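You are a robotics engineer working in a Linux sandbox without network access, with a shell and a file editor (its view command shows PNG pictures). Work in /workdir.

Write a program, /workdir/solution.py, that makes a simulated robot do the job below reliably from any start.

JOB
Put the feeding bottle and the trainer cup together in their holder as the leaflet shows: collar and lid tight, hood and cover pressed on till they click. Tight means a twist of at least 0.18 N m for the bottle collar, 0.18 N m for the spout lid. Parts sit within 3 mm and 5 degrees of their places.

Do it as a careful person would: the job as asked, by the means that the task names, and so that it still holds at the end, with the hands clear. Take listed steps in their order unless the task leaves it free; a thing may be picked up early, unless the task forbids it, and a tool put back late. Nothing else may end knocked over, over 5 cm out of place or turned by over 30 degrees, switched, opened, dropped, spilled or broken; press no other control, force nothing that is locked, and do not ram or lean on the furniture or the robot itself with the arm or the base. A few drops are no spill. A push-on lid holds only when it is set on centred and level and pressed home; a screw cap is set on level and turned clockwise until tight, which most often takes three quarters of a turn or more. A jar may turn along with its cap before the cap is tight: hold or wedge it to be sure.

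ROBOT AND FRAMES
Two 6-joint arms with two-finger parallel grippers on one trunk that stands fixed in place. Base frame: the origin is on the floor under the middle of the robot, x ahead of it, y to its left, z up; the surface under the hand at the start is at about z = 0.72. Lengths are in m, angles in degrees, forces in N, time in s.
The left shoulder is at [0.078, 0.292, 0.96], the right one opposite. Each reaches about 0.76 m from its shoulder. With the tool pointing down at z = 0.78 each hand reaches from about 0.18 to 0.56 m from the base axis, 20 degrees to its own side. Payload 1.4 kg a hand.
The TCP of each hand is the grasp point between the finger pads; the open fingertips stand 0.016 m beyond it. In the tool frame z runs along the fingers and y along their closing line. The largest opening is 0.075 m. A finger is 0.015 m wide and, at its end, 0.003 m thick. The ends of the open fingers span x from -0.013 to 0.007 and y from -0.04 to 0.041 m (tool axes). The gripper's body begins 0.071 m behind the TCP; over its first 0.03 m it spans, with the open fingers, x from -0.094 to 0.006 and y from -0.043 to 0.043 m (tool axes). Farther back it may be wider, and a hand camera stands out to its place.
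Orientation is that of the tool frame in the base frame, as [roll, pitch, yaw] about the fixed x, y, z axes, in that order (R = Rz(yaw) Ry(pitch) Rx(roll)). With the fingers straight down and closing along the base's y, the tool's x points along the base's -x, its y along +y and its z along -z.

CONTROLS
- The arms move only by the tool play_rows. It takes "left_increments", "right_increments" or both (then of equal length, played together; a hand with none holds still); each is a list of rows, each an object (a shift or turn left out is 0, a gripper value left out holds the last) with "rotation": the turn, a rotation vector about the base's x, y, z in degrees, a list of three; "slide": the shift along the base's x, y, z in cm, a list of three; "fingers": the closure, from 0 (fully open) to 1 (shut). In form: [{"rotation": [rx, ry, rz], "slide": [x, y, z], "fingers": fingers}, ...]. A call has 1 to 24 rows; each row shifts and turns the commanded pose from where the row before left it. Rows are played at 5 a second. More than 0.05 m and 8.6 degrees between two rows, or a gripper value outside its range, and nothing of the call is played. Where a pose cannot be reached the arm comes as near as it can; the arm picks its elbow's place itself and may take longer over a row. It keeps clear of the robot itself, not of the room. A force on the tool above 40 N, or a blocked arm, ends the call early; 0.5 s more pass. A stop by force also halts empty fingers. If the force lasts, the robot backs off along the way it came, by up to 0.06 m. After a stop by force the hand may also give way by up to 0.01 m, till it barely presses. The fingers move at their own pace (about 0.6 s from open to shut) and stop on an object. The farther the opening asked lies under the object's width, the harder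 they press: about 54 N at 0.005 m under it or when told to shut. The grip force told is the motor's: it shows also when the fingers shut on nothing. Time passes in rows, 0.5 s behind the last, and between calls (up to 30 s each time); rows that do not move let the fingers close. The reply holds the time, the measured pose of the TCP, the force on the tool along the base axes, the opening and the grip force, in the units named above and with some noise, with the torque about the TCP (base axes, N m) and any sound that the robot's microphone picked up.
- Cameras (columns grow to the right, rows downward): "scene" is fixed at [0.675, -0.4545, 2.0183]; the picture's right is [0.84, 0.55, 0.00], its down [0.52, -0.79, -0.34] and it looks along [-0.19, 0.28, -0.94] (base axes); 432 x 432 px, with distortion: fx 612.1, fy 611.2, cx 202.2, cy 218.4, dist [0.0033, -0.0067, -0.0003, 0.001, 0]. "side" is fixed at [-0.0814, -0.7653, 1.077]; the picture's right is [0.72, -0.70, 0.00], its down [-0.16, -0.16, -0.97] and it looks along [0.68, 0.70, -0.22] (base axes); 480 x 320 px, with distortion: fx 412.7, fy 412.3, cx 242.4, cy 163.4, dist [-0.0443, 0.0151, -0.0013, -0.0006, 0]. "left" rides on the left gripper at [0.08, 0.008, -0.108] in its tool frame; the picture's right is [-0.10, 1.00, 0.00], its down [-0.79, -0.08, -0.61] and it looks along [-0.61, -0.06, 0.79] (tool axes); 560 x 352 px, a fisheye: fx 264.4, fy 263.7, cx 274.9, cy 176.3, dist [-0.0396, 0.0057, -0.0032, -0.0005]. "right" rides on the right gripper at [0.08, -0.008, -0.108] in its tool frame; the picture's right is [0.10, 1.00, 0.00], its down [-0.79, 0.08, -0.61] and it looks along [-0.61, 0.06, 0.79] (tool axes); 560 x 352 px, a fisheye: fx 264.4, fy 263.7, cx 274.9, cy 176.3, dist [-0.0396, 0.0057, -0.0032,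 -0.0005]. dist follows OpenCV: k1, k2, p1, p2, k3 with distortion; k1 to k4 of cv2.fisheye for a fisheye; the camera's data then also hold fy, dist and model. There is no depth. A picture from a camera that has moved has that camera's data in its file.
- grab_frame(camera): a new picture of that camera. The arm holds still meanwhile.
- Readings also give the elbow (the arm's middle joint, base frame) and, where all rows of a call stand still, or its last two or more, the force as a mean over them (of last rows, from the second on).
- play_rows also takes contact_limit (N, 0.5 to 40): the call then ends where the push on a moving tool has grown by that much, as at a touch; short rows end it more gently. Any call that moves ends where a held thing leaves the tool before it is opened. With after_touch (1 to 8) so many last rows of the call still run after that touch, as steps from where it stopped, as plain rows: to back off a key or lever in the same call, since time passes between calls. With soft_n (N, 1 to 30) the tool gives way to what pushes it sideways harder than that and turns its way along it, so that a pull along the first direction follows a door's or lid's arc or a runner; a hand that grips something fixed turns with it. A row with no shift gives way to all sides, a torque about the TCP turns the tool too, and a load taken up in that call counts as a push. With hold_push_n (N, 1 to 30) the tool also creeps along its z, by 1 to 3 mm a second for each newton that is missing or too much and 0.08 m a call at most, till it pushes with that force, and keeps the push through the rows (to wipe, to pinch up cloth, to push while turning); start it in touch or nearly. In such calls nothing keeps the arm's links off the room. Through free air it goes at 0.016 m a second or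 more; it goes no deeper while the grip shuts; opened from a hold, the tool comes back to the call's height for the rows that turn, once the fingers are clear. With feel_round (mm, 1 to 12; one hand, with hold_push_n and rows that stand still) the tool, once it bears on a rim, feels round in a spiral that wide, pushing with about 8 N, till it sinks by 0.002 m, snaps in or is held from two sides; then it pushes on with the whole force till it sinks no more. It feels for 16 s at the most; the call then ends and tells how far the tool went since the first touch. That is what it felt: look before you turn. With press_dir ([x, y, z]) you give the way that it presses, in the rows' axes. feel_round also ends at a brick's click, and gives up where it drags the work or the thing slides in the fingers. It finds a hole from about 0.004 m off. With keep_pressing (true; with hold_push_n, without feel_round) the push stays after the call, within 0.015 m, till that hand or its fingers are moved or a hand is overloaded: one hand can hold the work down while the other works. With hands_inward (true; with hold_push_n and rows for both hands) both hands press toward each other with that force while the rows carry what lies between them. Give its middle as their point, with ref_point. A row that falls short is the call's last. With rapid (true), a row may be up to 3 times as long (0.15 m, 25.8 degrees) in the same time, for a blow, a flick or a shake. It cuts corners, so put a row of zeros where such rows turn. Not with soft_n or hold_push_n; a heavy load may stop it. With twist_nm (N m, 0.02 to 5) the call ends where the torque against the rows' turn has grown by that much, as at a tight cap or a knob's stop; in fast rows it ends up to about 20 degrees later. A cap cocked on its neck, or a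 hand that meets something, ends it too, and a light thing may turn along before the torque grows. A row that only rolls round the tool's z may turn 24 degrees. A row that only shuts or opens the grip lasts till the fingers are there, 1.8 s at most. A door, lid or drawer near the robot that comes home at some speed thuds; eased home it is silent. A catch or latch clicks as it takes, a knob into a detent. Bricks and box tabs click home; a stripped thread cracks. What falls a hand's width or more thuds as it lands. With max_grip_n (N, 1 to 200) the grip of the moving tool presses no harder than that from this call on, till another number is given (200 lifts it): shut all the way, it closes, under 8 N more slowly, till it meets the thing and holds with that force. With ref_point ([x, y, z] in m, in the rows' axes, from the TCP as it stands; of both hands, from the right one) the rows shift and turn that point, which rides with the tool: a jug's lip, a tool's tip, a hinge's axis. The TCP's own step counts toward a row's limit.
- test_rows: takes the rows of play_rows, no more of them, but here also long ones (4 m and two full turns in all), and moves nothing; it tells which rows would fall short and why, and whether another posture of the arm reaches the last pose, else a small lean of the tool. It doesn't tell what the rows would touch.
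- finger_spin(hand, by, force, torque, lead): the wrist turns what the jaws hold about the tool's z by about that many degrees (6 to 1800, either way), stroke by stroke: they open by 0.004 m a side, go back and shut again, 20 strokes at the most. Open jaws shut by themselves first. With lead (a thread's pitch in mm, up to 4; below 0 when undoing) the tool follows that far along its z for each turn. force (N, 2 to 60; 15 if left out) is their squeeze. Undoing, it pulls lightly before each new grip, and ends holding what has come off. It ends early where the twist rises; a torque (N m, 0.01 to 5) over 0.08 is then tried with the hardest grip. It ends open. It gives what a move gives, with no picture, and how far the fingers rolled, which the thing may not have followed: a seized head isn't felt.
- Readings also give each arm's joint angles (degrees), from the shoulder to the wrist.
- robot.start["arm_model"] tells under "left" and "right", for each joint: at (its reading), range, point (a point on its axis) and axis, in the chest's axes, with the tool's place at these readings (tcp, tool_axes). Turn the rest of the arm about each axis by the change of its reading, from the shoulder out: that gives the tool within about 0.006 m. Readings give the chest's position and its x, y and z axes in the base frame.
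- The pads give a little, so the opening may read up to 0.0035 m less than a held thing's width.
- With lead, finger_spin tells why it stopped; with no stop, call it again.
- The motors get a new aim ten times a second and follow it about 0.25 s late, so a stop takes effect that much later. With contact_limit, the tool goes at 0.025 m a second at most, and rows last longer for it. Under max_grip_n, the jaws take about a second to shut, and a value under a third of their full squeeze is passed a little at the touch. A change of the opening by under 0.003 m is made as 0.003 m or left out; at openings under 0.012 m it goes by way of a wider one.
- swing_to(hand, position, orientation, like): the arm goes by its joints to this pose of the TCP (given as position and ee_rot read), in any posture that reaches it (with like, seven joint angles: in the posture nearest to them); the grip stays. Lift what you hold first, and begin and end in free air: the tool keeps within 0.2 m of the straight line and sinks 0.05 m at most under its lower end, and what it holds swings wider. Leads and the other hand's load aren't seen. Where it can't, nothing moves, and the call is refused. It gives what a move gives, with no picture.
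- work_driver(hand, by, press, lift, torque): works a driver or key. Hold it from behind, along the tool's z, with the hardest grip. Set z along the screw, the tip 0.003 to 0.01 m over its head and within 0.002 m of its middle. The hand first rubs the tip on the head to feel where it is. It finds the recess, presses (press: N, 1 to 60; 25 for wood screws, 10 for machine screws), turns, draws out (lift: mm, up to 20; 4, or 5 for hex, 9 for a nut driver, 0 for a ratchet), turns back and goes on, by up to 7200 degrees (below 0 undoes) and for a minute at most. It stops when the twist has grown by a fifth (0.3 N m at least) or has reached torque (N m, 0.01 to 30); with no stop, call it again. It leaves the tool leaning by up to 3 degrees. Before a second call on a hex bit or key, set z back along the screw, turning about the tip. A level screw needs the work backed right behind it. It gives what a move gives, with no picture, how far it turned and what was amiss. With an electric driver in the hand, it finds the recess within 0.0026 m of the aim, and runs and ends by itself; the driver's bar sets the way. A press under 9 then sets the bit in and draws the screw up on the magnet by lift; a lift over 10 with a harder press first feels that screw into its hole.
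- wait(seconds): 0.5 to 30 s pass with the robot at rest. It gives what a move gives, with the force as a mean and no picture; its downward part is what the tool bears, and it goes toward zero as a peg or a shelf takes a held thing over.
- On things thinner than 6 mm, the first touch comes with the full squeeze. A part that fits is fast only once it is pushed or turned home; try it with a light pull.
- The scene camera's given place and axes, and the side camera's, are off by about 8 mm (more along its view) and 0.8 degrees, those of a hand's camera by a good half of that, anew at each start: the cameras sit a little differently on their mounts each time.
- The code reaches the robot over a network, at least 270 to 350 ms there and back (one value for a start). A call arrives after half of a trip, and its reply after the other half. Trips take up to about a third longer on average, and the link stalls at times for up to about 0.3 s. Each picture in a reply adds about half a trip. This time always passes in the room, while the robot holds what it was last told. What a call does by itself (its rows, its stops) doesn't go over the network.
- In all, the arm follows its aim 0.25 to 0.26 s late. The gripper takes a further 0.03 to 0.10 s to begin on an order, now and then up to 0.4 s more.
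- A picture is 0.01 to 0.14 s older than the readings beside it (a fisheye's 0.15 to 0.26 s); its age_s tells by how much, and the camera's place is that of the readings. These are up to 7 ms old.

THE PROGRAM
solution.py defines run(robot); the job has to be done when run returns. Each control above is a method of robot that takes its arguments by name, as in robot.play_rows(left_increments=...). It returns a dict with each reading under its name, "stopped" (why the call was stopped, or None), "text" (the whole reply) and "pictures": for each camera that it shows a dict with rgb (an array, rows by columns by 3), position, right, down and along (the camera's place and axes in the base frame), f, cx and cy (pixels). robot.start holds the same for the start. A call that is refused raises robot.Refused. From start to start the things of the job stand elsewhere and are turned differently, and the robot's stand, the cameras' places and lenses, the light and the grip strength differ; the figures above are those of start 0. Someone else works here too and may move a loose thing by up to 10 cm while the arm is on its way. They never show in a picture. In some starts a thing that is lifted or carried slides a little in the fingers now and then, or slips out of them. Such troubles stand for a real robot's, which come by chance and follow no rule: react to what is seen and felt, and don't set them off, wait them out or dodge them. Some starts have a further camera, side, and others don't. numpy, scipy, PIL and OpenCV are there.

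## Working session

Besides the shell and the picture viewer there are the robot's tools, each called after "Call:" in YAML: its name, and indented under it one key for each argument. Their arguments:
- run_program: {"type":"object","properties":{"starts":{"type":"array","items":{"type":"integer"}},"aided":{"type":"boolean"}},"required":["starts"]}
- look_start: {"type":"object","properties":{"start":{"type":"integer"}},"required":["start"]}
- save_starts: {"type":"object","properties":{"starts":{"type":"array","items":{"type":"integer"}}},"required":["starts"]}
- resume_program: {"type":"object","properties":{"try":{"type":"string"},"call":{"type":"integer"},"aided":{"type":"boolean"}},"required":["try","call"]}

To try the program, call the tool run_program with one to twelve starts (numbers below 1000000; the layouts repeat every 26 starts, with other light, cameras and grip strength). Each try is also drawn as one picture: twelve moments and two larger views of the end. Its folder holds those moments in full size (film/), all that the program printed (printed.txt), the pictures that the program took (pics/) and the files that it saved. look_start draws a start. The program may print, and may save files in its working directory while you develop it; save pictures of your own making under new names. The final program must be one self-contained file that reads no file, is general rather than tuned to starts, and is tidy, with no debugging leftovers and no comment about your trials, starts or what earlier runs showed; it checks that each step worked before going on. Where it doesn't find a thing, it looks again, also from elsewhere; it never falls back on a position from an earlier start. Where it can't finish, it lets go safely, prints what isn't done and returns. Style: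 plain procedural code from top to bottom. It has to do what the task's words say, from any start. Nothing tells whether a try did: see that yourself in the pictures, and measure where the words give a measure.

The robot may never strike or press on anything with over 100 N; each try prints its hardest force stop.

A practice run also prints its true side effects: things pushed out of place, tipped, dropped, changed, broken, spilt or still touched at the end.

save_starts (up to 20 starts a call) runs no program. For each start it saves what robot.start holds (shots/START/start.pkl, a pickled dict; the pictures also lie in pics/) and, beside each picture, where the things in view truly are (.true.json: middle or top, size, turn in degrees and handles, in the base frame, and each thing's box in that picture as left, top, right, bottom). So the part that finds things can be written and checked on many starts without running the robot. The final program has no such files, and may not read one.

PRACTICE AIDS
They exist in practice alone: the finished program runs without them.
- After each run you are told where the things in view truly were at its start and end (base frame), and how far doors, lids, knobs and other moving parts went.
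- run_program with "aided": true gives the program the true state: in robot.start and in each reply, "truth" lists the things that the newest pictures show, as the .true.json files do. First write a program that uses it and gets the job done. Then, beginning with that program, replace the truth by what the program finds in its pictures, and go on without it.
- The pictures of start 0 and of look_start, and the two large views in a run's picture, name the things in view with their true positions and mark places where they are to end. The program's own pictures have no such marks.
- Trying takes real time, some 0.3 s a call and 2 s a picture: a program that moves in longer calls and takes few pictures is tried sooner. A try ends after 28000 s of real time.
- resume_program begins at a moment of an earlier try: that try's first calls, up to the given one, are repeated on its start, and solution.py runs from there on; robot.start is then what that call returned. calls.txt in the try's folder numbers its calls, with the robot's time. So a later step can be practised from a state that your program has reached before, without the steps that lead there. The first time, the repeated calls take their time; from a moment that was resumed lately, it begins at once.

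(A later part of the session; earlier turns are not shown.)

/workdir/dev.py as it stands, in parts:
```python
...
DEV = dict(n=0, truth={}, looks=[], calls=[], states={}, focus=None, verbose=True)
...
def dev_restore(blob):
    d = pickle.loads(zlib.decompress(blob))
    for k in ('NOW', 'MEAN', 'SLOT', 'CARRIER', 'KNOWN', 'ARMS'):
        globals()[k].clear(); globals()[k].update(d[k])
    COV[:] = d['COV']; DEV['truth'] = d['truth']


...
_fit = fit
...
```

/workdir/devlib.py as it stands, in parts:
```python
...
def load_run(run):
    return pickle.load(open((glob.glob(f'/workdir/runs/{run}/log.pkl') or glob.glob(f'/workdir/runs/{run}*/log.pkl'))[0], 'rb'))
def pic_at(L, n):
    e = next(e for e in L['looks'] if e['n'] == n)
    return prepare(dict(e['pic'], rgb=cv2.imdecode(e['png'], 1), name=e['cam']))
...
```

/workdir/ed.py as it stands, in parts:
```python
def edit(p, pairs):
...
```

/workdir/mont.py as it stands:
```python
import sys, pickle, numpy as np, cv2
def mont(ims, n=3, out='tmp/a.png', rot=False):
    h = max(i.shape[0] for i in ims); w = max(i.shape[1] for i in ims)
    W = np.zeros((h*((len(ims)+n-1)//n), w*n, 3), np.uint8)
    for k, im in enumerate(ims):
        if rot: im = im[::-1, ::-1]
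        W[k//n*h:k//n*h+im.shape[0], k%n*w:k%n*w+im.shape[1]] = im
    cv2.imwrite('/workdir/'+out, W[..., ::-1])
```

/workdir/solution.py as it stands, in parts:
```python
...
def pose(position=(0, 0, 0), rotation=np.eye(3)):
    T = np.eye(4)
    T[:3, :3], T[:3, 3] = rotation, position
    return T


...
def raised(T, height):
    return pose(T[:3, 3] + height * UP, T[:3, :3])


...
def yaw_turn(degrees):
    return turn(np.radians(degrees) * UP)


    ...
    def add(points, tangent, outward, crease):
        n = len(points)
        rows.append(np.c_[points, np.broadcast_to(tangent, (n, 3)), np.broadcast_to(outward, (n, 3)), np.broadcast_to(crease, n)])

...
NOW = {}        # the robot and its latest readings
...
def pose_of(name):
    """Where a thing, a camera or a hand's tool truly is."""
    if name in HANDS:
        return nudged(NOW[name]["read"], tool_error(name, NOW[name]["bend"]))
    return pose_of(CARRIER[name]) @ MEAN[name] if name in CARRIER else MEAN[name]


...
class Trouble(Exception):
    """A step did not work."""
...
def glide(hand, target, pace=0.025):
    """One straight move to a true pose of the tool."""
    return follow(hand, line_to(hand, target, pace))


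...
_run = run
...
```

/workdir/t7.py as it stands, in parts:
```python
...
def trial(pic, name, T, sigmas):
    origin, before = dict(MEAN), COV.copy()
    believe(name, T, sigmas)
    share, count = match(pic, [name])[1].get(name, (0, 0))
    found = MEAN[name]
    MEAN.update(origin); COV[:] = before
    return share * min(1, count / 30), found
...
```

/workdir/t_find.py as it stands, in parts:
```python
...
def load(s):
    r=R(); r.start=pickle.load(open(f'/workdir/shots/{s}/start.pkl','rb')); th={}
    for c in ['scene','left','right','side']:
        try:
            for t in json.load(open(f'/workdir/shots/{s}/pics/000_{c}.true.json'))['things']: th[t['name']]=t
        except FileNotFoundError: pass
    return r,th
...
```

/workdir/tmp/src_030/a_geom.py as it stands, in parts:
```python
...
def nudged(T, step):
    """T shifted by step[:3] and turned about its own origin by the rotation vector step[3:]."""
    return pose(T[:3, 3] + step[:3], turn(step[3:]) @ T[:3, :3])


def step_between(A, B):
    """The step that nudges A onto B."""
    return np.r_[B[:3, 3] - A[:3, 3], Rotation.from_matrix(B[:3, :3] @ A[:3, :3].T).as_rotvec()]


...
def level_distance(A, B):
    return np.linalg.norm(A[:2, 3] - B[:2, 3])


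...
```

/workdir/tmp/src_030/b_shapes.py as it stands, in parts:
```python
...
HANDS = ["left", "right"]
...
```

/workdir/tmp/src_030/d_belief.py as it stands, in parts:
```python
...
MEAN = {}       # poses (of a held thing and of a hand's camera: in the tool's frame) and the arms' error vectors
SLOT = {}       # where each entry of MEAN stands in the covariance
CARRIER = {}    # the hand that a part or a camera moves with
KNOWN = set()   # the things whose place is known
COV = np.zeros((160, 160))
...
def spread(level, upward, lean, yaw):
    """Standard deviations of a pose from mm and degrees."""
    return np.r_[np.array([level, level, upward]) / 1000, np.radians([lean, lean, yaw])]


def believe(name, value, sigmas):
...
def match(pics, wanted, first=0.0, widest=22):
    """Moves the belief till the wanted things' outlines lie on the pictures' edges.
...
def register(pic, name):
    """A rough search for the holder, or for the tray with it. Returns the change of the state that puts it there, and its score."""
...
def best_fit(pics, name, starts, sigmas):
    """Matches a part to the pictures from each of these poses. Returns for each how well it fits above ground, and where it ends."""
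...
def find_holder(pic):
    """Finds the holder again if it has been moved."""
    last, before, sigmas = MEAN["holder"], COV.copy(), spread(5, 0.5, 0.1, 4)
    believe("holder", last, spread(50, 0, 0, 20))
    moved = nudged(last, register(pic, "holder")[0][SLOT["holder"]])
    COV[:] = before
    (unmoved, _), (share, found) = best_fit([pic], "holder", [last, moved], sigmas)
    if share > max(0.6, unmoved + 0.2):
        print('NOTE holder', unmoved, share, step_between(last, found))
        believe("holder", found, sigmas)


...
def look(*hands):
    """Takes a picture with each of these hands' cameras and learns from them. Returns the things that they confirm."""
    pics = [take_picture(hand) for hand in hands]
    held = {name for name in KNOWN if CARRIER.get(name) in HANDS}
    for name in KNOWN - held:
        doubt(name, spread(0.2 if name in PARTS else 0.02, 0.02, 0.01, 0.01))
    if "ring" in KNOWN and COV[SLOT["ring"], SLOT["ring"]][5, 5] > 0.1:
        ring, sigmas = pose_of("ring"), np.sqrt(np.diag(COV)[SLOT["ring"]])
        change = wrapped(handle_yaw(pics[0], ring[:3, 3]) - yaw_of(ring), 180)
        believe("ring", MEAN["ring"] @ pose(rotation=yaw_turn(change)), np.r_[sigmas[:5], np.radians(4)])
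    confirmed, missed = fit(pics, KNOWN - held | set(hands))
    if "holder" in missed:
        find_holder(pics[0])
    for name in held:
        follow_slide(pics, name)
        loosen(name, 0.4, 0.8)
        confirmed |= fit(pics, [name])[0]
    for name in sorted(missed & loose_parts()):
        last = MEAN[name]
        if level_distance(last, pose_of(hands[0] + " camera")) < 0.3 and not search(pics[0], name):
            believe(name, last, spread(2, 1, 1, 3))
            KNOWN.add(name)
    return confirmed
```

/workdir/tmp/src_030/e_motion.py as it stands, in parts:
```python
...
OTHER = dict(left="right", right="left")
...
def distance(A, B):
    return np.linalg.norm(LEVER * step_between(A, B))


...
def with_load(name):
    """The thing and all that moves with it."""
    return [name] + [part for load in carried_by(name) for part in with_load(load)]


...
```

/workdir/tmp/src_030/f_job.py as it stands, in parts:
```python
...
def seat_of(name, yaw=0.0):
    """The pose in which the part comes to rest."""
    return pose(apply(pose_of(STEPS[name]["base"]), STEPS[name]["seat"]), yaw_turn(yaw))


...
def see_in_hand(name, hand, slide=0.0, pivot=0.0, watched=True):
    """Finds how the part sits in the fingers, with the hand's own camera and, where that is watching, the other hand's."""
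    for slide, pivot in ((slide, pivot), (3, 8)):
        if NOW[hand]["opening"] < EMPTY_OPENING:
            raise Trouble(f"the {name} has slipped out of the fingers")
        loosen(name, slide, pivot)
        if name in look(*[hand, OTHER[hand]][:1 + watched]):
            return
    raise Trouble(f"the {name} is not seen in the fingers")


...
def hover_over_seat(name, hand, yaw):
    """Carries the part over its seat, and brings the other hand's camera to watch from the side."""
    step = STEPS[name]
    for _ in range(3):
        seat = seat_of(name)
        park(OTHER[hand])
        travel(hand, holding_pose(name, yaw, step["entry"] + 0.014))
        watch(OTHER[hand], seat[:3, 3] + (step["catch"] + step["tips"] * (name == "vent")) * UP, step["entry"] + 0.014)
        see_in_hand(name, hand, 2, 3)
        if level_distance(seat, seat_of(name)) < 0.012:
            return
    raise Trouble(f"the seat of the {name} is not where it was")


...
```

```bash
cd /workdir && cat src/e_motion.py; cat build.py; cat s7.py
```

```text
# ---------------------------------------------------------------- moving the hands

FULL_OPENING, EMPTY_OPENING = 0.075, 0.001
FINGERTIP = np.array([0.004, 0.0, 0.016])
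DEAD_BAND = np.radians([0.15, 0.8, 0.5, 0.38, 0.35, 0.34])      # how far a joint's command leads before the joint moves
STIFFNESS = np.array([80.0, 80.0, 80.0, 10.0, 10.0, 10.0])       # N m for each radian
POSTURE = np.radians([10, 35, 85, 35, 90, 0])
SIDE = dict(left=1, right=-1)
OTHER = dict(left="right", right="left")


class Trouble(Exception):
    """A step did not work."""


def play(hand, commands, opening=None, pressing=False, **options):
    """Plays rows that lead through the commanded poses. They may end early while pressing, or where the grip goes slack."""
    state, rows = NOW[hand], []
    for before, after in zip([state["command"]] + commands, commands):
        step = step_between(before, after)
        count = int(max(np.linalg.norm(step[:3]) / 0.045, np.linalg.norm(step[3:]) / np.radians(8))) + 1
        rows += [dict(slide=(100 * step[:3] / count).tolist(), rotation=np.degrees(step[3:] / count).tolist()) for _ in range(count)]
    if opening is not None:
        rows[0]["fingers"] = float(np.clip(1 - opening / FULL_OPENING, 0, 1))
    for first in range(0, len(rows), 24):
        try:
            reply = note(NOW["robot"].play_rows(**{hand + "_increments": rows[first:first + 24]}, **options))
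        except NOW["robot"].Refused as refusal:
            raise Trouble(f"a move of the {hand} hand was refused: {refusal}")
        if reply["stopped"] or "reach" in reply["text"]:
            state["command"] = state["read"]
            if pressing or "left the tool" in str(reply["stopped"]):
                return reply
            raise Trouble(f"the {hand} hand was stopped: {reply['stopped'] or 'out of reach'}")
    state["command"] = commands[-1]
    return reply


def reading_for(hand, T, angles):
    """What the tool reads when it is truly at T, in about this posture."""
    return nudged(T, -tool_error(hand, bend_slope(hand, angles)))


def pose_with(hand, angles):
    """Where the tool truly is at these joint angles."""
    return nudged(forward(hand, angles)[0], tool_error(hand, bend_slope(hand, angles)))


def joints_for(hand, T, angles=POSTURE, margin=4):
    """The joint angles with which the tool is truly at T, or as near as it comes."""
    for _ in range(2):
        angles = joints_near(hand, reading_for(hand, T, angles), angles, margin, 8)
    return angles


def lead_of(hand):
    """How far each joint's command is ahead of the joint."""
    return joints_near(hand, NOW[hand]["command"], NOW[hand]["angles"], rounds=6) - NOW[hand]["angles"]


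def strain_for(hand, angles, push):
    """How far the soft joints' commands must lie beyond the joints for this downward push (N)."""
    return -push * forward(hand, angles)[1][2] / STIFFNESS


def follow(hand, path, push=0.0, **options):
    """Leads the tool through true poses. Each joint's command runs ahead by what its friction and the push take."""
    angles, lead, commands = NOW[hand]["angles"], np.clip(lead_of(hand), -DEAD_BAND, DEAD_BAND), []
    for T, force in zip(path, np.broadcast_to(push, len(path))):
        goal = joints_for(hand, T, angles)
        angles, lead = goal, np.clip(lead + 4 * (goal - angles), -DEAD_BAND, DEAD_BAND)
        commands.append(forward(hand, angles + lead + strain_for(hand, angles, force))[0])
    return play(hand, commands, **options)


def ease_off(hand):
    """Takes all push off the tool, which stays where it is."""
    step = step_between(NOW[hand]["command"], NOW[hand]["read"])
    play(hand, [nudged(NOW[hand]["command"], share * step) for share in (0.25, 0.5, 0.75, 1)])


def distance(A, B):
    return np.linalg.norm(LEVER * step_between(A, B))


def line_to(hand, target, pace=0.025):
    here = pose_of(hand)
    step = step_between(here, target)
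    count = int(max(np.linalg.norm(step[:3]) / pace, np.linalg.norm(step[3:]) / np.radians(5))) + 1
    return [nudged(here, share * step) for share in np.arange(1, count + 1) / count]


def glide(hand, target, pace=0.025):
    """One straight move to a true pose of the tool."""
    return follow(hand, line_to(hand, target, pace))


def sweep(hand, path, opening=None):
    """A move through free air. What the joints fall short of its end shows where their commands truly are."""
    follow(hand, path, opening=opening)
    angles = NOW[hand]["angles"]
    short = joints_for(hand, path[-1], angles) - angles
    NOW[hand]["command"] = forward(hand, angles + lead_of(hand) - np.clip(0.5 * short, -0.5 * DEAD_BAND, 0.5 * DEAD_BAND))[0]


def settle(hand, target, tolerance=0.001, tries=4):
    """Moves and corrects till the tool is at the target, more exactly sideways than in height."""
    for _ in range(tries):
        miss = step_between(pose_of(hand), target)
        if np.linalg.norm(miss[:3] * (1, 1, 0.5)) < tolerance and np.linalg.norm(miss[3:]) < 20 * tolerance:
            return
        sweep(hand, line_to(hand, target, 0.006))
    if np.linalg.norm(pose_of(hand)[:3, 3] - target[:3, 3]) > 0.008:
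        raise Trouble(f"the {hand} hand does not get to its place")


def set_fingers(hand, opening, force=200):
    return play(hand, [NOW[hand]["command"]] * 3, opening, max_grip_n=force)


def tool_pose(tip, yaw, tilt):
    """The tool with its fingertips at a point, tilted away from the robot's side and turned about the vertical."""
    R = yaw_turn(yaw) @ turn(np.radians([0, -tilt, 0])) @ DOWN
    return pose(tip - R @ FINGERTIP, R)


def tool_yaw(T):
    return np.degrees(np.arctan2(-T[0, 1], T[1, 1]))


def tilt_of(T):
    return np.degrees(np.arctan2(-T[2, 0], -T[2, 2]))


def swung(T, centre, degrees):
    """T turned about the vertical through the centre."""
    return pose(centre, yaw_turn(degrees)) @ pose(-centre) @ T


def bearing_from(hand, point):
    return np.degrees(np.arctan2(*(point - ARMS[hand]["points"][0])[1::-1]))


def reachable(hand, T, push=0.0, margin=7):
    """Whether the arm can take its tool to this true pose, and push down there without its command running too far ahead."""
    angles = joints_for(hand, T, margin=margin)
    low, high = ARMS[hand]["range"].T + np.radians([[3], [-3]])
    strained = angles + strain_for(hand, angles, push)
    ahead = np.linalg.norm(forward(hand, strained)[0][:3, 3] - forward(hand, angles)[0][:3, 3])
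    return distance(pose_with(hand, angles), T) < 0.0015 and (low < strained).all() and (strained < high).all() and ahead < 0.135


def carried_by(carrier):
    return [name for name in PARTS if name in KNOWN and CARRIER.get(name) == carrier]


def with_load(name):
    """The thing and all that moves with it."""
    return [name] + [part for load in carried_by(name) for part in with_load(load)]


def obstacles(hand, ignored=()):
    """Points on all that the hand must keep clear of: things, the tray's posts and rim, the leaflet and the other hand."""
    names = KNOWN - set(ignored) - set(with_load(hand)) - {"tray"}
    points = [apply(pose_of(name), SURFACE[name]) for name in sorted(names)]
    if OTHER[hand] not in ignored:
        points.append(apply(pose_of(OTHER[hand]), surface_points(gripper_solids(NOW[OTHER[hand]]["opening"]) + WRIST)))
    if "tray" in KNOWN:
        points.append(apply(pose_of("tray"), np.r_[TRAY_RELIEF, LEAFLET]))
    return np.vstack(points)


def hand_solids(hand, opening=None):
    """The convex solids of a hand and of what it holds."""
    solids = gripper_solids(NOW[hand]["opening"] if opening is None else opening) + WRIST
    return solids + [block(1000 * apply(MEAN[name], SURFACE[name]), DARK) for name in carried_by(hand)]


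def clearance(solids, T, points, floor=TRAY_TOP):
    """About the least distance between the solids, placed at T, and the points or the floor."""
    local = apply(inverse(T), points[np.linalg.norm(points - T[:3, 3], axis=1) < 0.3])
    gaps = [apply(T, solid["corners"])[:, 2].min() - floor for solid in solids]
    for solid in solids:
        near = local[((local > solid["corners"].min(0) - 0.04) & (local < solid["corners"].max(0) + 0.04)).all(1)]
        gaps.append((near @ solid["planes"][:, :3].T + solid["planes"][:, 3]).max(1).min(initial=0.04))
    return min(gaps)


def travel(hand, target, opening=None):
    """Up, across at the lowest height that clears everything, and down to the target."""
    here, target = pose_of(hand), pose_with(hand, joints_for(hand, target))
    solids, points = hand_solids(hand), obstacles(hand)
    lowest = min(here[2, 3], target[2, 3]) if KNOWN >= set(PARTS) else TRAY_TOP + 0.17
    for height in np.arange(lowest, 1.02, 0.012):
        first, last = (joints_for(hand, raised(T, max(0, height - T[2, 3]))) for T in (here, target))
        rows = int(max(distance(pose_with(hand, first), pose_with(hand, last)) / 0.025, abs(last - first).max() / np.radians(6))) + 1
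        path = [pose_with(hand, angles) for angles in np.linspace(first, last, 2 * rows + 1)]
        if all(clearance(solids, T, points) > 0.018 for T in path):
            break
    for leg, (goal, nearness) in enumerate(((path[0], 0.004), (path[-1], 0.008), (target, 0.004))):
        for attempt in range(3):
            miss = step_between(pose_of(hand), goal)
            if np.linalg.norm(miss[:3]) < nearness and np.linalg.norm(miss[3:]) < 0.05:
                break
            sweep(hand, path[2::2] if (leg, attempt) == (1, 0) else line_to(hand, goal), opening if leg else None)
    if distance(pose_of(hand), target) > 0.025:
        raise Trouble(f"the {hand} hand does not get to its place")


def park(hand):
    """Takes the hand out of the way."""
    middle = pose_of("holder")[1, 3] if "holder" in KNOWN else 0.07 * SIDE[hand]
    target = tool_pose(np.array([0.33, middle + 0.35 * SIDE[hand], 0.94]), -42 * SIDE[hand], 22)
    if distance(pose_of(hand), target) > 0.025:
        travel(hand, target, FULL_OPENING)


def watch(hand, point, sinking):
    """Brings the idle hand to where its camera sees the point from the side, clear of the other hand as that sinks."""
    worker, solids, eye = OTHER[hand], hand_solids(hand, FULL_OPENING), MEAN[hand + " camera"][:3, 3]
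    points = obstacles(hand)
    points = np.r_[points + 0.03 * UP, points, points - sinking * UP]
    floor = TRAY_TOP + max([0.03] + [height_of(name) - 0.015 for name in loose_parts()])
    screens = placed_solids({name: (SHAPES[name], pose_of(name)) for name in KNOWN if np.linalg.norm(pose_of(name)[:2, 3] - point[:2]) > 0.03})
    apart = {yaw: abs(yaw - tool_yaw(pose_of(worker))) for yaw in -SIDE[hand] * np.arange(15, 96, 10)}
    views = [(abs(apart[yaw] - 75) / 25 + 20 * far + abs(tilt - 35) / 60, yaw, tilt, far)
             for yaw in apart if apart[yaw] > 38 for tilt in (20, 35, 48) for far in (0.22, 0.25, 0.28, 0.31, 0.35, 0.4)]
    for _, yaw, tilt, far in sorted(views):
        R, sight = tool_pose(point, yaw, tilt)[:3, :3], unit(FINGERTIP - eye)
        T = pose(point - R @ (eye + far * sight), R)
        rays = unit(point + np.array([[-0.025], [0], [0.025]]) * R[:, 1] - apply(T, eye))
        if cast(screens, apply(T, eye), rays).min() > far and clearance(solids, T, points, floor) > 0.028 and reachable(hand, T):
            return travel(hand, T, FULL_OPENING)
"""build.py            -> final solution
   build.py dev [script.py] [run n] -> dev build; with run n: state after call n of that run"""
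import sys, glob, pickle, base64
src = ''.join(open(f).read() for f in sorted(glob.glob('/workdir/src/[a-z]_*.py')))
a = sys.argv[1:]
if a:
    a = a[1:]; script = ''
    if a and a[0].endswith('.py'): script = open(a[0]).read(); a = a[1:]
    state, n = None, 0
    if a:
        n = int(a[1]); state = base64.b64encode(pickle.load(open(f'/workdir/runs/{a[0]}/log.pkl', 'rb'))['states'][n]).decode()
    src += f"\nSTATE = {state!r}\nSTATE_N = {n}\nTRACE = {open('/workdir/trace.txt').read().split()}\n" + open('/workdir/dev.py').read() + '\n' + script
open('/workdir/solution.py', 'w').write(src)
_hover = hover_over_seat; DONE = set(); RNG = np.random.default_rng(1)
def hover_over_seat(name, hand, yaw):
    if name in ('bottle', 'teat', 'cup', 'cover') and name not in DONE:
        DONE.add(name)
        a, d, t = RNG.uniform(0, 360), RNG.uniform(0.02, 0.08), RNG.uniform(-12, 12)
        if name in ('cup', 'cover'): a = RNG.uniform(190, 350)
        MEAN['holder'] = pose(yaw_turn(a) @ (d, 0, 0)) @ MEAN['holder'] @ pose(rotation=yaw_turn(t))
        print('NOTE SHIFT', name, round(a), round(1000 * d), round(t))
    return _hover(name, hand, yaw)
def script():
    global RNG
    RNG = np.random.default_rng(int(abs(NOW['reply']['left_position'][0] * 1e4 + NOW['reply']['right_position'][1] * 3e4)))
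    _run(NOW['robot'])
```

```bash
cd /workdir && cat dev.py devlib.py t27.py show.py
```

```text
# ================================================================ dev only
import pickle, zlib, base64, traceback, time
np.set_printoptions(suppress=True, linewidth=200, precision=1)
TN = dict(bottle='feeding bottle', vent='vent tube', teat='bottle teat', collar='bottle collar', hood='bottle hood', cup='trainer cup',
          ring='handle ring', lid='spout lid', cover='spout cover', holder='twin holder')
DEV = dict(n=0, truth={}, looks=[], calls=[], states={}, focus=None, verbose=True)
CENTRE = dict(bottle=.064, vent=.045, teat=.021, collar=.012, hood=.0228, cup=.045, ring=-.0205, lid=.0245, cover=.0175, holder=.011)


def dev_state(small=False):
    now = {k: v for k, v in NOW.items() if k not in ('robot',)}
    now['reply'] = {k: v for k, v in NOW['reply'].items() if k not in ('pictures', 'arm_model')}
    return zlib.compress(pickle.dumps(dict(NOW=now, MEAN=MEAN, SLOT=SLOT, CARRIER=CARRIER, KNOWN=KNOWN, COV=COV, ARMS=ARMS, truth=DEV['truth'])), 1)


def dev_restore(blob):
    d = pickle.loads(zlib.decompress(blob))
    for k in ('NOW', 'MEAN', 'SLOT', 'CARRIER', 'KNOWN', 'ARMS'):
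        globals()[k].clear(); globals()[k].update(d[k])
    COV[:] = d['COV']; DEV['truth'] = d['truth']


class Spy:
    def __init__(s, robot):
        s.robot, s.start, s.Refused = robot, robot.start, robot.Refused

    def __getattr__(s, name):
        def call(**k):
            if 'reply' in NOW:
                DEV['states'][DEV['n']] = dev_state()
            r = getattr(s.robot, name)(**k)
            DEV['n'] += 1
            DEV['calls'].append(dict(n=DEV['n'], name=name, args=k, reply={a: b for a, b in r.items() if a != 'pictures'}))
            for t in r.get('truth') or []:
                DEV['truth'][t['name']] = dict(t, n=DEV['n'])
            if name == 'grab_frame':
                p = r['pictures'][k['camera']]
                DEV['looks'].append(dict(n=DEV['n'], cam=k['camera'], pic={a: b for a, b in p.items() if a != 'rgb'},
                                         png=cv2.imencode('.png', p['rgb'])[1], truth=r.get('truth')))
            elif name != 'test_rows':
                h = 'left' if 'left_increments' in k or k.get('hand') == 'left' else 'right'
                rows = k.get(h + '_increments', [])
                sl = np.sum([q.get('slide', [0, 0, 0]) for q in rows], 0) * 10 if rows else 0
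                ro = np.sum([q.get('rotation', [0, 0, 0]) for q in rows], 0) if rows else 0
                extra = {a: b for a, b in r.items() if not a.startswith(('stopped', 'left_', 'right_', 'chest', 'left joints', 'right joints')) and a not in ('text', 'pictures', 'truth', 'time_s', 'stopped')}
                opts = {a: b for a, b in k.items() if 'increments' not in a}
                moved = (np.array(r[h + '_position']) - NOW[h]['read'][:3, 3]) * 1000
                if DEV['verbose'] or r['stopped'] or extra:
                    print(f"  #{DEV['n']} t{r['time_s']:.0f} {h[0]} {len(rows)}x cmd{sl} rot{ro} mv{moved} F{np.array(r[h + '_wrist_force'])} Tz{r[h + '_torque'][2]:.2f} op{r[h + '_opening'] * 1000:.1f} g{r[h + '_grasp_force']:.0f}",
                          opts or '', r['stopped'] or '', extra or '')
            return r
        return call


def true_pose_text(name):
    t = DEV['truth'].get(TN.get(name))
    if not t or 'twin holder' not in DEV['truth']:
        return ''
    h = DEV['truth']['twin holder']
    rel = np.array(t['centre']) - h['centre'] + [0, 0, .011]
    mine = apply(pose_of(name), (0, 0, CENTRE[name])) - pose_of('holder')[:3, 3]
    return f"{name}{'' if t['n'] == DEV['n'] else '(old)'} true{(rel - [0, 0, CENTRE[name]]) * 1000} yaw{t.get('yaw')} tilt{t.get('tilt')} err{(mine - rel) * 1000} lean{lean_of(pose_of(name)):.1f}"


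_fit = fit
def fit(pics, wanted, *a, **k):
    good, bad = _fit(pics, wanted, *a, **k)
    f = DEV['focus']
    names = [f, STEPS[f]['base']] if f else []
    names = [n for n in names if n in wanted]
    if DEV['verbose'] and names or bad:
        print(f" #{DEV['n']} fit {''.join(p['name'][0] for p in pics)}", *[('' if n in good else '?') + true_pose_text(n) + ' |' for n in names if n in KNOWN and n != 'holder'], f'BAD {sorted(bad)}' if bad else '')
    return good, bad


def traced(fn):
    def inner(*a, **k):
        if a and isinstance(a[0], str) and a[0] in PARTS:
            DEV['focus'] = a[0]
        print(f"== #{DEV['n']} {fn.__name__}", *[x for x in a if not isinstance(x, (np.ndarray, dict))])
        return fn(*a, **k)
    return inner


for _n in TRACE:
    if _n in globals():
        globals()[_n] = traced(globals()[_n])

_run = run
def run(robot):
    spy = Spy(robot)
    for t in robot.start.get('truth') or []:
        DEV['truth'][t['name']] = dict(t, n=0)
    try:
        if STATE:
            dev_restore(base64.b64decode(STATE)); DEV['n'] = STATE_N
            NOW['robot'] = spy
            if 'left_position' in robot.start:
                note(robot.start)
            script()
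        elif 'script' in globals():
            start_belief(spy); script()
        else:
            _run(spy)
    except Exception:
        traceback.print_exc(file=__import__('sys').stdout)
    print(' '*3000)
    DEV['states'][DEV['n']] = dev_state()
    pickle.dump(dict(calls=DEV['calls'], start={a: b for a, b in robot.start.items() if a != 'pictures'}, looks=DEV['looks'], states=DEV['states']), open('log.pkl', 'wb'))
import glob, pickle, zlib, sys, re, json, time
for f in sorted(glob.glob('/workdir/src/[a-z]_*.py')): exec(compile(open(f).read(), f, 'exec'))
STATE=None; TRACE=[]
exec(open('/workdir/dev.py').read())
np.set_printoptions(suppress=True, linewidth=220, precision=2)
from mont import mont
def load_run(run):
    return pickle.load(open((glob.glob(f'/workdir/runs/{run}/log.pkl') or glob.glob(f'/workdir/runs/{run}*/log.pkl'))[0], 'rb'))
def pic_at(L, n):
    e = next(e for e in L['looks'] if e['n'] == n)
    return prepare(dict(e['pic'], rgb=cv2.imdecode(e['png'], 1), name=e['cam']))
def overlay(pic, k=2):
    im = cv2.resize(pic['rgb'], None, fx=k, fy=k, interpolation=cv2.INTER_CUBIC)
    cam = pose_of(pic['name']+' camera'); th = scene_things(pic['name'])
    e = expected_edges(pic, cam, th, [n for n in th if n not in HANDS or n == pic['name']])
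    if len(e['points']):
        uv, n, g = edge_geometry(pic, cam, e)
        for p, c in zip(uv, e['contrast']):
            q = (p+.5)*k-.5
            cv2.circle(im, (int(q[0]*16), int(q[1]*16)), 14, (255,0,0) if np.linalg.norm(c) > .12 else (255,255,0), -1, cv2.LINE_AA, 4)
    return im
def crop(im, pic, name, k, half=70):
    uv = (project(pic, apply(inverse(pose_of(pic['name']+' camera')), apply(pose_of(name), (0,0,CENTRE.get(name,0)))))*k).astype(int)
    im = np.pad(im, ((half*k,)*2, (half*k,)*2, (0,0)))
    uv = np.clip(uv, 0, np.array(im.shape[1::-1])-2*half*k)
    return im[uv[1]:uv[1]+2*half*k, uv[0]:uv[0]+2*half*k]
# replays every examine of the given runs offline
from devlib import *
import io, contextlib
for run in sys.argv[1:]:
  for d in sorted(glob.glob(f'/workdir/runs/{run}*')):
    L = pickle.load(open(d + '/log.pkl', 'rb')); text = open(d + '/printed.txt').read()
    for n, name in re.findall(r'== #(\d+) examine (\w+)', text):
        ns = [e['n'] for e in L['looks'] if e['n'] > int(n)][:2]; trials = []; out = []
        for k in ns:
            dev_restore(L['states'][k]); pic = pic_at(L, k); forget(name)
            again = [(score + share, T, sigmas) for score, first, sigmas in trials for share, T in best_fit([pic], name, [first], sigmas) if share > 0.55]
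            trials = again or candidates(pic, name, LEANS[name], perches_of(name))
            out.append([(round(float(s), 2), round(lean_of(T))) for s, T, _ in sorted(trials, key=lambda t: -t[0])[:3]])
        t = DEV['truth'][TN[name]]
        ok = trials and abs(lean_of(max(trials, key=lambda t: t[0])[1]) - (t.get('tilt') or 0)) < 12
        print('  ' if ok else 'XX', d[-11:], n, name, 'true', t.get('tilt'), *out, flush=True)
# show.py run name half k n1 n2 ... : crops with the belief after each look
from devlib import *
L = load_run(sys.argv[1]); name = sys.argv[2]; half, k = int(sys.argv[3]), int(sys.argv[4]); ims = []
for n in map(int, sys.argv[5:]):
    dev_restore(L['states'][abs(n)]); pic = pic_at(L, abs(n))
    im = overlay(pic, k) if n > 0 else cv2.resize(pic['rgb'], None, fx=k, fy=k, interpolation=cv2.INTER_CUBIC)
    im = crop(im, pic, name, k, half) if half else im
    im = np.ascontiguousarray(im[::-1, ::-1] if pic['name'] != 'scene' else im)
    cv2.putText(im, str(n), (5, 18), 0, .6, (255,255,255), 2); ims.append(im)
mont(ims, max(1, 1700//ims[0].shape[1]))
```

```bash
cd /workdir && cat > t28.py <<'EOF'
from devlib import *
L = load_run('030_start55')
for n in (136,137,139,140,151,152,159,161,164):
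    dev_restore(L['states'][n-1]); pic = pic_at(L, n)
    DEV['verbose']=False
    info, shares = match([pic], sorted(KNOWN - {x for x in KNOWN if CARRIER.get(x) in HANDS} | {pic['name']}))
    dev_restore(L['states'][n-1])
    last, before, sigmas = MEAN["holder"], COV.copy(), spread(5, 0.5, 0.1, 4)
    believe("holder", last, spread(50, 0, 0, 20))
    ch, sc = register(pic, "holder")
    moved = nudged(last, ch[SLOT["holder"]])
    COV[:] = before
    (unmoved, u), (share, found) = best_fit([pic], "holder", [last, moved], sigmas)
    print(n, pic['name'], {k:(round(v[0],2), int(v[1])) for k,v in shares.items() if k in ('holder','bottle','tray')}, 'reg %.2f'%sc, step_between(last,moved)*[1e3,1e3,1e3,57,57,57], 'unm %.2f'%unmoved, step_between(last,u)*[1e3,1e3,1e3,57,57,57], 'mv %.2f'%share, step_between(last,found)*[1e3,1e3,1e3,57,57,57])
EOF
python3 t28.py
```

```text
136 left {'bottle': (np.float64(0.19), 82), 'holder': (np.float64(0.18), 208), 'tray': (np.float64(0.94), 142)} reg 0.40 [ 13.44 -23.02   0.    -0.    -0.    -7.09] unm 0.95 [ 13.49 -19.28  -0.05   0.01   0.01  -4.75] mv 0.95 [ 14.5  -20.99  -0.06  -0.     0.    -4.78]
137 right {'bottle': (np.float64(0.35), 73), 'holder': (np.float64(0.08), 110), 'tray': (np.float64(0.92), 105)} reg 0.24 [188.77 -77.     0.    -0.     0.    -1.7 ] unm 0.14 [ 6.01  1.05  0.05 -0.   -0.   -3.61] mv 0.31 [192.87 -83.42   0.06   0.    -0.    -4.42]
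139 left {'bottle': (np.float64(0.21), 91), 'holder': (np.float64(0.18), 209), 'tray': (np.float64(0.94), 149)} reg 0.40 [ 16.32 -24.92   0.    -0.    -0.    -6.55] unm 0.95 [ 15.03 -17.84  -0.11   0.02   0.01  -4.53] mv 0.95 [ 15.85 -19.14  -0.17   0.01   0.    -4.55]
140 right {'bottle': (np.float64(0.21), 73), 'holder': (np.float64(0.06), 110), 'tray': (np.float64(0.92), 106)} reg 0.23 [193.56 -75.36   0.    -0.     0.    -0.1 ] unm 0.44 [14.06  0.23  0.18  0.01 -0.01 -5.17] mv 0.34 [197.13 -82.     0.07   0.01  -0.    -2.98]
151 left {'bottle': (np.float64(0.19), 73), 'holder': (np.float64(0.18), 174), 'tray': (np.float64(0.98), 133)} reg 0.38 [ 16.88 -25.89   0.    -0.    -0.    -8.53] unm 0.91 [ 14.76 -18.43   0.12   0.     0.    -4.67] mv 0.91 [ 16.03 -20.35   0.08  -0.01  -0.    -4.7 ]
152 right {'bottle': (np.float64(0.31), 75), 'holder': (np.float64(0.07), 112), 'tray': (np.float64(0.92), 107)} reg 0.24 [193.66 -75.48   0.     0.     0.    -0.12] unm 0.43 [14.8   1.46  0.11  0.   -0.   -4.36] mv 0.38 [198.56 -82.95   0.07   0.    -0.    -3.69]
159 left {'bottle': (np.float64(0.19), 69), 'holder': (np.float64(0.15), 193), 'tray': (np.float64(0.87), 228)} reg 0.41 [  9.79 -24.43   0.    -0.    -0.    -4.42] unm 0.89 [ 14.05 -18.05  -0.11   0.02   0.01  -4.53] mv 0.90 [ 15.09 -20.34  -0.12   0.01   0.    -4.55]
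161 left {'bottle': (np.float64(0.45), 63), 'holder': (np.float64(0.14), 148), 'tray': (np.float64(0.95), 197)} reg 0.35 [ 17.33 -21.62   0.    -0.     0.    -8.16] unm 0.87 [ 15.03 -15.98   0.07   0.01   0.01  -4.56] mv 0.87 [ 16.8  -18.01   0.02  -0.01   0.    -4.57]
164 right {'bottle': (np.float64(0.33), 59), 'holder': (np.float64(0.09), 193), 'tray': (np.float64(0.92), 224)} reg 0.45 [ 14.61 -23.96   0.    -0.    -0.    -3.93] unm 0.87 [ 13.07 -18.29  -0.06  -0.     0.01  -3.96] mv 0.87 [ 14.56 -20.41  -0.08  -0.01   0.01  -4.07]
```

```bash
cd /workdir && cat > /tmp/e.py <<'EOF'
from ed import edit
edit('d_belief.py', [(('    (unmoved, _), (share, found) = best_fit','        believe("holder", found, sigmas)\n'),
'''    near, far = best_fit([pic], "holder", [last, moved], sigmas)
    share, found = far if far[0] > near[0] + 0.2 else near
    if share > 0.6 and distance(last, found) > 0.005:
        print('NOTE holder', share, step_between(last, found))
        believe("holder", found, sigmas)
''')])
EOF
python3 /tmp/e.py; sed -n '/^def find_holder/,/^def loose_parts/p' src/d_belief.py; cat ed.py
python3 - <<'EOF'
import glob,re
for d in sorted(glob.glob('/workdir/runs/025*'))+sorted(glob.glob('/workdir/runs/029*')):
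    t=open(d+'/printed.txt').read().split('\n')
    out=[]
    for i,l in enumerate(t):
        m=re.match(r'== #\d+ (set_on|slip_on) (\w+)',l)
        if m:
            for k in t[i:i+12]:
                if ' fit ' in k:
                    if '?' in k or 'holder' in k: out.append((m.group(2), k[:200]))
                    break
    print(d[-12:], len(out))
    for o in out: print('   ', o)
EOF
```

```text
def find_holder(pic):
    """Finds the holder again if it has been moved."""
    last, before, sigmas = MEAN["holder"], COV.copy(), spread(5, 0.5, 0.1, 4)
    believe("holder", last, spread(50, 0, 0, 20))
    moved = nudged(last, register(pic, "holder")[0][SLOT["holder"]])
    COV[:] = before
    near, far = best_fit([pic], "holder", [last, moved], sigmas)
    share, found = far if far[0] > near[0] + 0.2 else near
    if share > 0.6 and distance(last, found) > 0.005:
        print('NOTE holder', share, step_between(last, found))
        believe("holder", found, sigmas)
        believe("holder", found, sigmas)


def loose_parts():
def edit(p, pairs):
    p = '/workdir/src/' + p; s = open(p).read()
    for a, b in pairs:
        if isinstance(a, tuple):
            i = s.index(a[0]); j = s.index(a[1], i) if a[1] else len(s); s = s[:i] + b + s[j:]
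        else:
            assert a in s, a
            s = s.replace(a, b)
    open(p, 'w').write(s)
/025_start27 0
/025_start28 0
/025_start29 0
/025_start31 0
/025_start32 0
/025_start33 0
/025_start34 0
/025_start38 0
/025_start40 0
/025_start42 0
/025_start43 0
/025_start50 0
s/029_start0 0
s/029_start2 0
/029_start29 0
s/029_start4 0
/029_start40 0
s/029_start7 0
```

```bash
cd /workdir && cat > /tmp/e.py <<'EOF'
from ed import edit
edit('d_belief.py', [(('def find_holder(pic):','def loose_parts'),
'''def find_holder(pics):
    """Finds the holder again if it has been moved."""
    last, before, sigmas = MEAN["holder"], COV.copy(), spread(5, 0.5, 0.1, 4)
    believe("holder", last, spread(50, 0, 0, 20))
    starts = [last] + [nudged(last, register(pic, "holder")[0][SLOT["holder"]]) for pic in pics]
    COV[:] = before
    share, found = max(best_fit(pics, "holder", starts, sigmas), key=lambda trial: trial[0] - 2 * distance(last, trial[1]))
    if share > 0.6 and distance(last, found) > 0.005:
        print('NOTE holder', share, step_between(last, found))
        believe("holder", found, sigmas)


'''), ('find_holder(pics[0])', 'find_holder(pics)')])
edit('f_job.py', [('find_holder(pic)', 'find_holder([pic])'),
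('''    """Finds how the part sits in the fingers, with the hand's own camera and, where that is watching, the other hand's."""''',
 '''    """Finds how the part sits in the fingers, with the hand's own camera and, where that is watching, the other hand's.
    Returns all things that the pictures confirm."""'''),
('''        if name in look(*[hand, OTHER[hand]][:1 + watched]):
            return
''','''        seen = look(*[hand, OTHER[hand]][:1 + watched])
        if name in seen:
            return seen
'''),
('''        see_in_hand(name, hand, 2, 3)
        if level_distance(seat, seat_of(name)) < 0.012:
''','''        if see_in_hand(name, hand, 2, 3) & set(with_load("holder")) and level_distance(seat, seat_of(name)) < 0.012:
''')])
EOF
python3 /tmp/e.py
cat > t29.py <<'EOF'
# at each first hover look: is holder or a seated part confirmed?
from devlib import *
DEV['verbose']=False
for d in sorted(glob.glob('/workdir/runs/025*'))[:int(sys.argv[1])]:
    L = pickle.load(open(d + '/log.pkl', 'rb')); text = open(d + '/printed.txt').read(); out=[]
    for n, name in re.findall(r'== #(\d+) set_on (\w+)', text):
        ns = [e['n'] for e in L['looks'] if e['n'] > int(n)][:2]
        dev_restore(L['states'][ns[0]-1]); pics=[pic_at(L,k) for k in ns]
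        held = {x for x in KNOWN if CARRIER.get(x) in HANDS}
        good, bad = _fit(pics, KNOWN-held|set(HANDS))
        out.append(name+':'+str(len(good & set(with_load('holder'))))+('H' if 'holder' in good else '-'))
    print(d[-8:], *out, flush=True)
EOF
python3 t29.py 12
```

```text
Traceback (most recent call last):
  File "/workdir/t29.py", line 10, in <module>
    good, bad = _fit(pics, KNOWN-held|set(HANDS))
                ^^^^
NameError: name '_fit' is not defined. Did you mean: 'fit'?
```

```bash
cd /workdir && sed -i 's/= _fit(/= fit(/; s/^DEV\[.verbose.\]=False/DEV["verbose"]=False; import io, contextlib/' t29.py && python3 t29.py 12 | grep -v BAD
```

```text
_start27 bottle:1H vent:2H teat:3H collar:4H hood:4H cup:4H ring:5H lid:5H cover:7H
_start28 bottle:1H vent:2H teat:3H collar:4H hood:4H cup:2H ring:5H lid:5H cover:7H
_start29 bottle:1H vent:2H teat:3H collar:4H hood:4H cup:4H ring:3-
_start31 bottle:1H vent:2H teat:3H collar:4H hood:4H cup:2H ring:5H lid:6H cover:7H
_start32 bottle:1H vent:2H teat:3H collar:4H hood:4H cup:2H ring:5H lid:6H cover:7H
_start33 bottle:1H vent:2H teat:3H collar:4H hood:4H cup:2H ring:5H lid:6H cover:7H
_start34 bottle:1H vent:2H teat:3H collar:4H hood:4H cup:2H ring:5H lid:5H cover:7H
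_start38 bottle:1H vent:2H teat:3H collar:4H hood:4H cup:4H ring:5H lid:5H cover:7H
_start40 bottle:1H vent:2H teat:3H collar:4H hood:4H cup:2H ring:5H lid:6H cover:7H
_start42 bottle:1H vent:2H teat:3H collar:4H hood:4H cup:4H
_start43 bottle:1H vent:2H teat:3H collar:4H hood:4H cup:3H ring:5H lid:6H cover:7H
_start50 bottle:1H vent:2H teat:3H collar:4H hood:4H cup:2H ring:5H lid:5H cover:7H
```

```bash
cd /workdir && cat > s8.py <<'EOF'
_hover = hover_over_seat; DONE = set(); RNG = np.random.default_rng(1); MODE = {}
def hover_over_seat(name, hand, yaw):
    if MODE['give'] and name == 'teat':
        glide(hand, raised(pose_of(hand), 0.05))
        raise Trouble('test')
    if name in ('bottle', 'teat', 'cup', 'cover') and name not in DONE and not MODE['give']:
        DONE.add(name)
        a, d, t = RNG.uniform(0, 360), RNG.uniform(0.02, 0.08), RNG.uniform(-12, 12)
        if name in ('cup', 'cover'): a = RNG.uniform(190, 350)
        if name in ('cup', 'cover'): d = RNG.uniform(0.006, 0.02)
        MEAN['holder'] = pose(yaw_turn(a) @ (d, 0, 0)) @ MEAN['holder'] @ pose(rotation=yaw_turn(t))
        print('NOTE SHIFT', name, round(a), round(1000 * d), round(t))
    return _hover(name, hand, yaw)
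_put = put_down
def put_down(name, hand):
    if MODE['give']:
        raise Trouble('no room test')
    return _put(name, hand)
def script():
    global RNG
    RNG = np.random.default_rng(int(abs(NOW['reply']['left_position'][0] * 1e4 + NOW['reply']['right_position'][1] * 3e4)))
    ring = DEV['truth'].get('handle ring')
    print('NOTE ring', ring)
    MODE['give'] = not ring or ring['centre'][2] > 0.758 or (ring.get('tilt') or 0) < 2
    _run(NOW['robot'])
EOF
grep -h '"handle ring"' -A12 shots/3/pics/*scene*.true.json | tr -d '\n ' | cut -c1-300; echo; grep -h '"handle ring"' -A12 shots/0/pics/*scene*.true.json | tr -d '\n ' | cut -c1-300; echo; python3 build.py dev s8.py && python3 -c "import ast;ast.parse(open('solution.py').read())"
```

```text
{"time_s":0.0,"things":[{"name":"feedingbottle","centre":[0.534,0.118,0.789],"size":[0.052,0.052,0.128],"yaw":-90.0,"tilt":0,"foot_top_z":[0.725,0.853],"box":[172,307,202,345]},{"name":"venttube","centre":[0.554,0.0,0.77],"size":[0.036,0.036,0.091],"yaw":-90.0,"tilt":0,"foot_top_z":[0.725,0.816],"bo

{"time_s":0.0,"things":[{"name":"feedingbottle","centre":[0.534,0.118,0.789],"size":[0.052,0.052,0.128],"yaw":-90.0,"tilt":0,"foot_top_z":[0.725,0.853],"box":[282,143,312,185]},{"name":"venttube","centre":[0.554,0.0,0.77],"size":[0.036,0.036,0.091],"yaw":-90.0,"tilt":0,"foot_top_z":[0.725,0.816],"bo
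```

```bash
cd /workdir && sed -i "s/    MODE\['give'\] = .*/    MODE['give'] = abs(NOW['reply']['left_position'][0] - 0.3634) < 0.0003 and abs(NOW['reply']['right_position'][0] - 0.3126) < 0.0003/" s8.py && python3 build.py dev s8.py && tail -5 solution.py
```

```text
    RNG = np.random.default_rng(int(abs(NOW['reply']['left_position'][0] * 1e4 + NOW['reply']['right_position'][1] * 3e4)))
    ring = DEV['truth'].get('handle ring')
    print('NOTE ring', ring)
    MODE['give'] = abs(NOW['reply']['left_position'][0] - 0.3634) < 0.0003 and abs(NOW['reply']['right_position'][0] - 0.3126) < 0.0003
    _run(NOW['robot'])
```

Call:
run_program:
  starts: [55,0]
  aided: true

```text
start 55: the program ran to its end; ended at 1249 s after 724 calls; force stops 0; side effects: none; picture: runs/031_start55/film.png
truly, at the start (base frame, m): feeding bottle middle [0.534, 0.118, 0.789], turned -90.0 degrees; vent tube middle [0.554, 0.0, 0.77], turned -90.0 degrees; bottle teat middle [0.432, 0.115, 0.746], turned -90.0 degrees; trainer cup middle [0.538, -0.165, 0.77], turned -90.0 degrees; handle ring middle [0.52, -0.316, 0.746], turned -132.0 degrees; bottle collar middle [0.432, 0.198, 0.737], turned -90.0 degrees; bottle hood middle [0.534, 0.202, 0.747], turned -90.0 degrees; spout lid middle [0.432, -0.178, 0.749], turned -90.0 degrees; spout cover middle [0.414, -0.265, 0.742], turned -90.0 degrees; right pink door pivot pin middle [0.408, 0.649, 0.866], slid to -0.0 (shut 0.0, open 0.008); twin holder middle [0.452, -0.03, 0.736], turned -90.0 degrees; drying tray middle [0.482, -0.03, 0.752], turned -90.0 degrees; loose right pink cabinet door middle [0.592, 0.677, 0.855], turned 132.0 degrees; screwdriver middle [0.618, 0.401, 0.733], turned 42.0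 degrees
truly, at the end (base frame, m): feeding bottle middle [0.452, 0.024, 0.794], turned 17.0 degrees; vent tube middle [0.452, 0.024, 0.825], turned 41.0 degrees; bottle teat middle [0.452, 0.024, 0.882], turned -21.0 degrees; trainer cup middle [0.452, -0.081, 0.775], turned 77.0 degrees; handle ring middle [0.452, -0.08, 0.777], turned 88.0 degrees; bottle collar middle [0.452, 0.024, 0.859], turned 155.0 degrees; bottle hood middle [0.452, 0.024, 0.888], turned -69.0 degrees; spout lid middle [0.452, -0.081, 0.826], turned -135.0 degrees; spout cover middle [0.452, -0.081, 0.841], turned -77.0 degrees; screwdriver middle [0.58, -0.519, 0.731], turned 84.0 degrees; screwdriver middle [0.618, 0.401, 0.733], turned 42.0 degrees; leaflet middle [0.714, -0.242, 0.853], turned -90.0 degrees; twin holder middle [0.452, -0.029, 0.736], turned -91.0 degrees; drying tray middle [0.482, -0.03, 0.752], turned -90.0 degrees; loose right pink cabinet door middle [0.592, 0.677, 0.855], turned 132.0 degrees
truly, parts that move: right pink door pivot pin slides from 0 (shut) to 8 (open) mm: -0 at the start, -0 to -0 on the way, -0 at the end; right pink door handle screw turns from 0 (shut) to 720 (open) degrees: 0 at the start, 0 to 0 on the way, 0 at the end; right teal door pivot pin slides from 0 (shut) to 8 (open) mm: -0 at the start, -0 to -0 on the way, -0 at the end; left teal door pivot pin slides from 0 (shut) to 8 (open) mm: -0 at the start, -0 to -0 on the way, -0 at the end; left teal door handle screw turns from 0 (shut) to 720 (open) degrees: -0 at the start, -0 to -0 on the way, -0 at the end; left pink door pivot pin slides from 0 (shut) to 8 (open) mm: -0 at the start, -0 to -0 on the way, -0 at the end; left orange cabinet door turns from 0 (shut) to 150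 (open) degrees: 0 at the start, 0 to 0 on the way, 0 at the end; loose left panel upper front barb slides from 0 (shut) to 4 (open) mm: -0 at the start, -0 to -0 on the way, -0 at the end

start 0: the program ran to its end; ended at 226 s after 141 calls; force stops 0; side effects: none; picture: runs/031_start0/film.png
truly, at the start (base frame, m): feeding bottle middle [0.534, 0.118, 0.789], turned -90.0 degrees; vent tube middle [0.554, 0.0, 0.77], turned -90.0 degrees; bottle teat middle [0.432, 0.115, 0.746], turned -90.0 degrees; trainer cup middle [0.538, -0.165, 0.77], turned -90.0 degrees; handle ring middle [0.522, -0.258, 0.759], turned 0.0 degrees; bottle collar middle [0.432, 0.198, 0.737], turned -90.0 degrees; bottle hood middle [0.534, 0.202, 0.747], turned -90.0 degrees; spout lid middle [0.432, -0.178, 0.749], turned -90.0 degrees; spout cover middle [0.414, -0.265, 0.742], turned -90.0 degrees; twin holder middle [0.452, -0.03, 0.736], turned -90.0 degrees; drying tray middle [0.482, -0.03, 0.752], turned -90.0 degrees; screwdriver middle [0.618, 0.401, 0.733], turned 42.0 degrees; leaflet middle [0.72, -0.25, 0.853], turned -89.0 degrees
truly, at the end (base frame, m): feeding bottle middle [0.453, 0.021, 0.794], turned -98.0 degrees; vent tube middle [0.452, 0.021, 0.825], turned -73.0 degrees; bottle teat middle [0.429, 0.118, 0.746], turned -94.0 degrees; trainer cup middle [0.538, -0.165, 0.77], turned -90.0 degrees; handle ring middle [0.522, -0.258, 0.759], turned 0.0 degrees; bottle collar middle [0.432, 0.198, 0.737], turned -90.0 degrees; bottle hood middle [0.534, 0.202, 0.747], turned -90.0 degrees; spout lid middle [0.432, -0.178, 0.749], turned -90.0 degrees; spout cover middle [0.414, -0.265, 0.742], turned -90.0 degrees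; twin holder middle [0.452, -0.03, 0.736], turned -90.0 degrees; drying tray middle [0.482, -0.03, 0.752], turned -90.0 degrees; microfibre cloth middle [0.765, 0.12, 0.726], its own corners [[0.659, 0.159, 0.723], [0.681, 0.022, 0.732], [0.786, 0.189, 0.728], [0.846, 0.219, 0.724]], 62% lying open; screwdriver middle [0.618, 0.401, 0.733], turned 42.0 degrees; screwdriver middle [0.58, -0.519, 0.731], turned 84.0 degrees; left teal door pivot pin middle [0.554, 0.497, 0.733], slid to -0.0 (shut 0.0, open 0.008); left pink door pivot pin middle [0.597, 0.527, 0.785], slid to -0.0 (shut 0.0, open 0.008)
truly, parts that move: right teal door handle screw turns from 0 (shut) to 720 (open) degrees: 0 at the start, 0 to 0 on the way, 0 at the end; right pink door handle screw turns from 0 (shut) to 720 (open) degrees: 0 at the start, 0 to 0 on the way, 0 at the end; right teal door pivot pin slides from 0 (shut) to 8 (open) mm: -0 at the start, -0 to -0 on the way, -0 at the end; left teal door pivot pin slides from 0 (shut) to 8 (open) mm: -0 at the start, -0 to -0 on the way, -0 at the end; left pink door pivot pin slides from 0 (shut) to 8 (open) mm: -0 at the start, -0 to -0 on the way, -0 at the end; left orange cabinet door turns from 0 (shut) to 150 (open) degrees: 0 at the start, 0 to 0 on the way, 0 at the end; loose left panel upper front barb slides from 0 (shut) to 4 (open) mm: -0 at the start, -0 to -0 on the way, -0 at the end; loose right panel upper rear barb slides from 0 (shut) to 4 (open) mm: -0 at the start, -0 to -0 on the way, -0 at the end
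```

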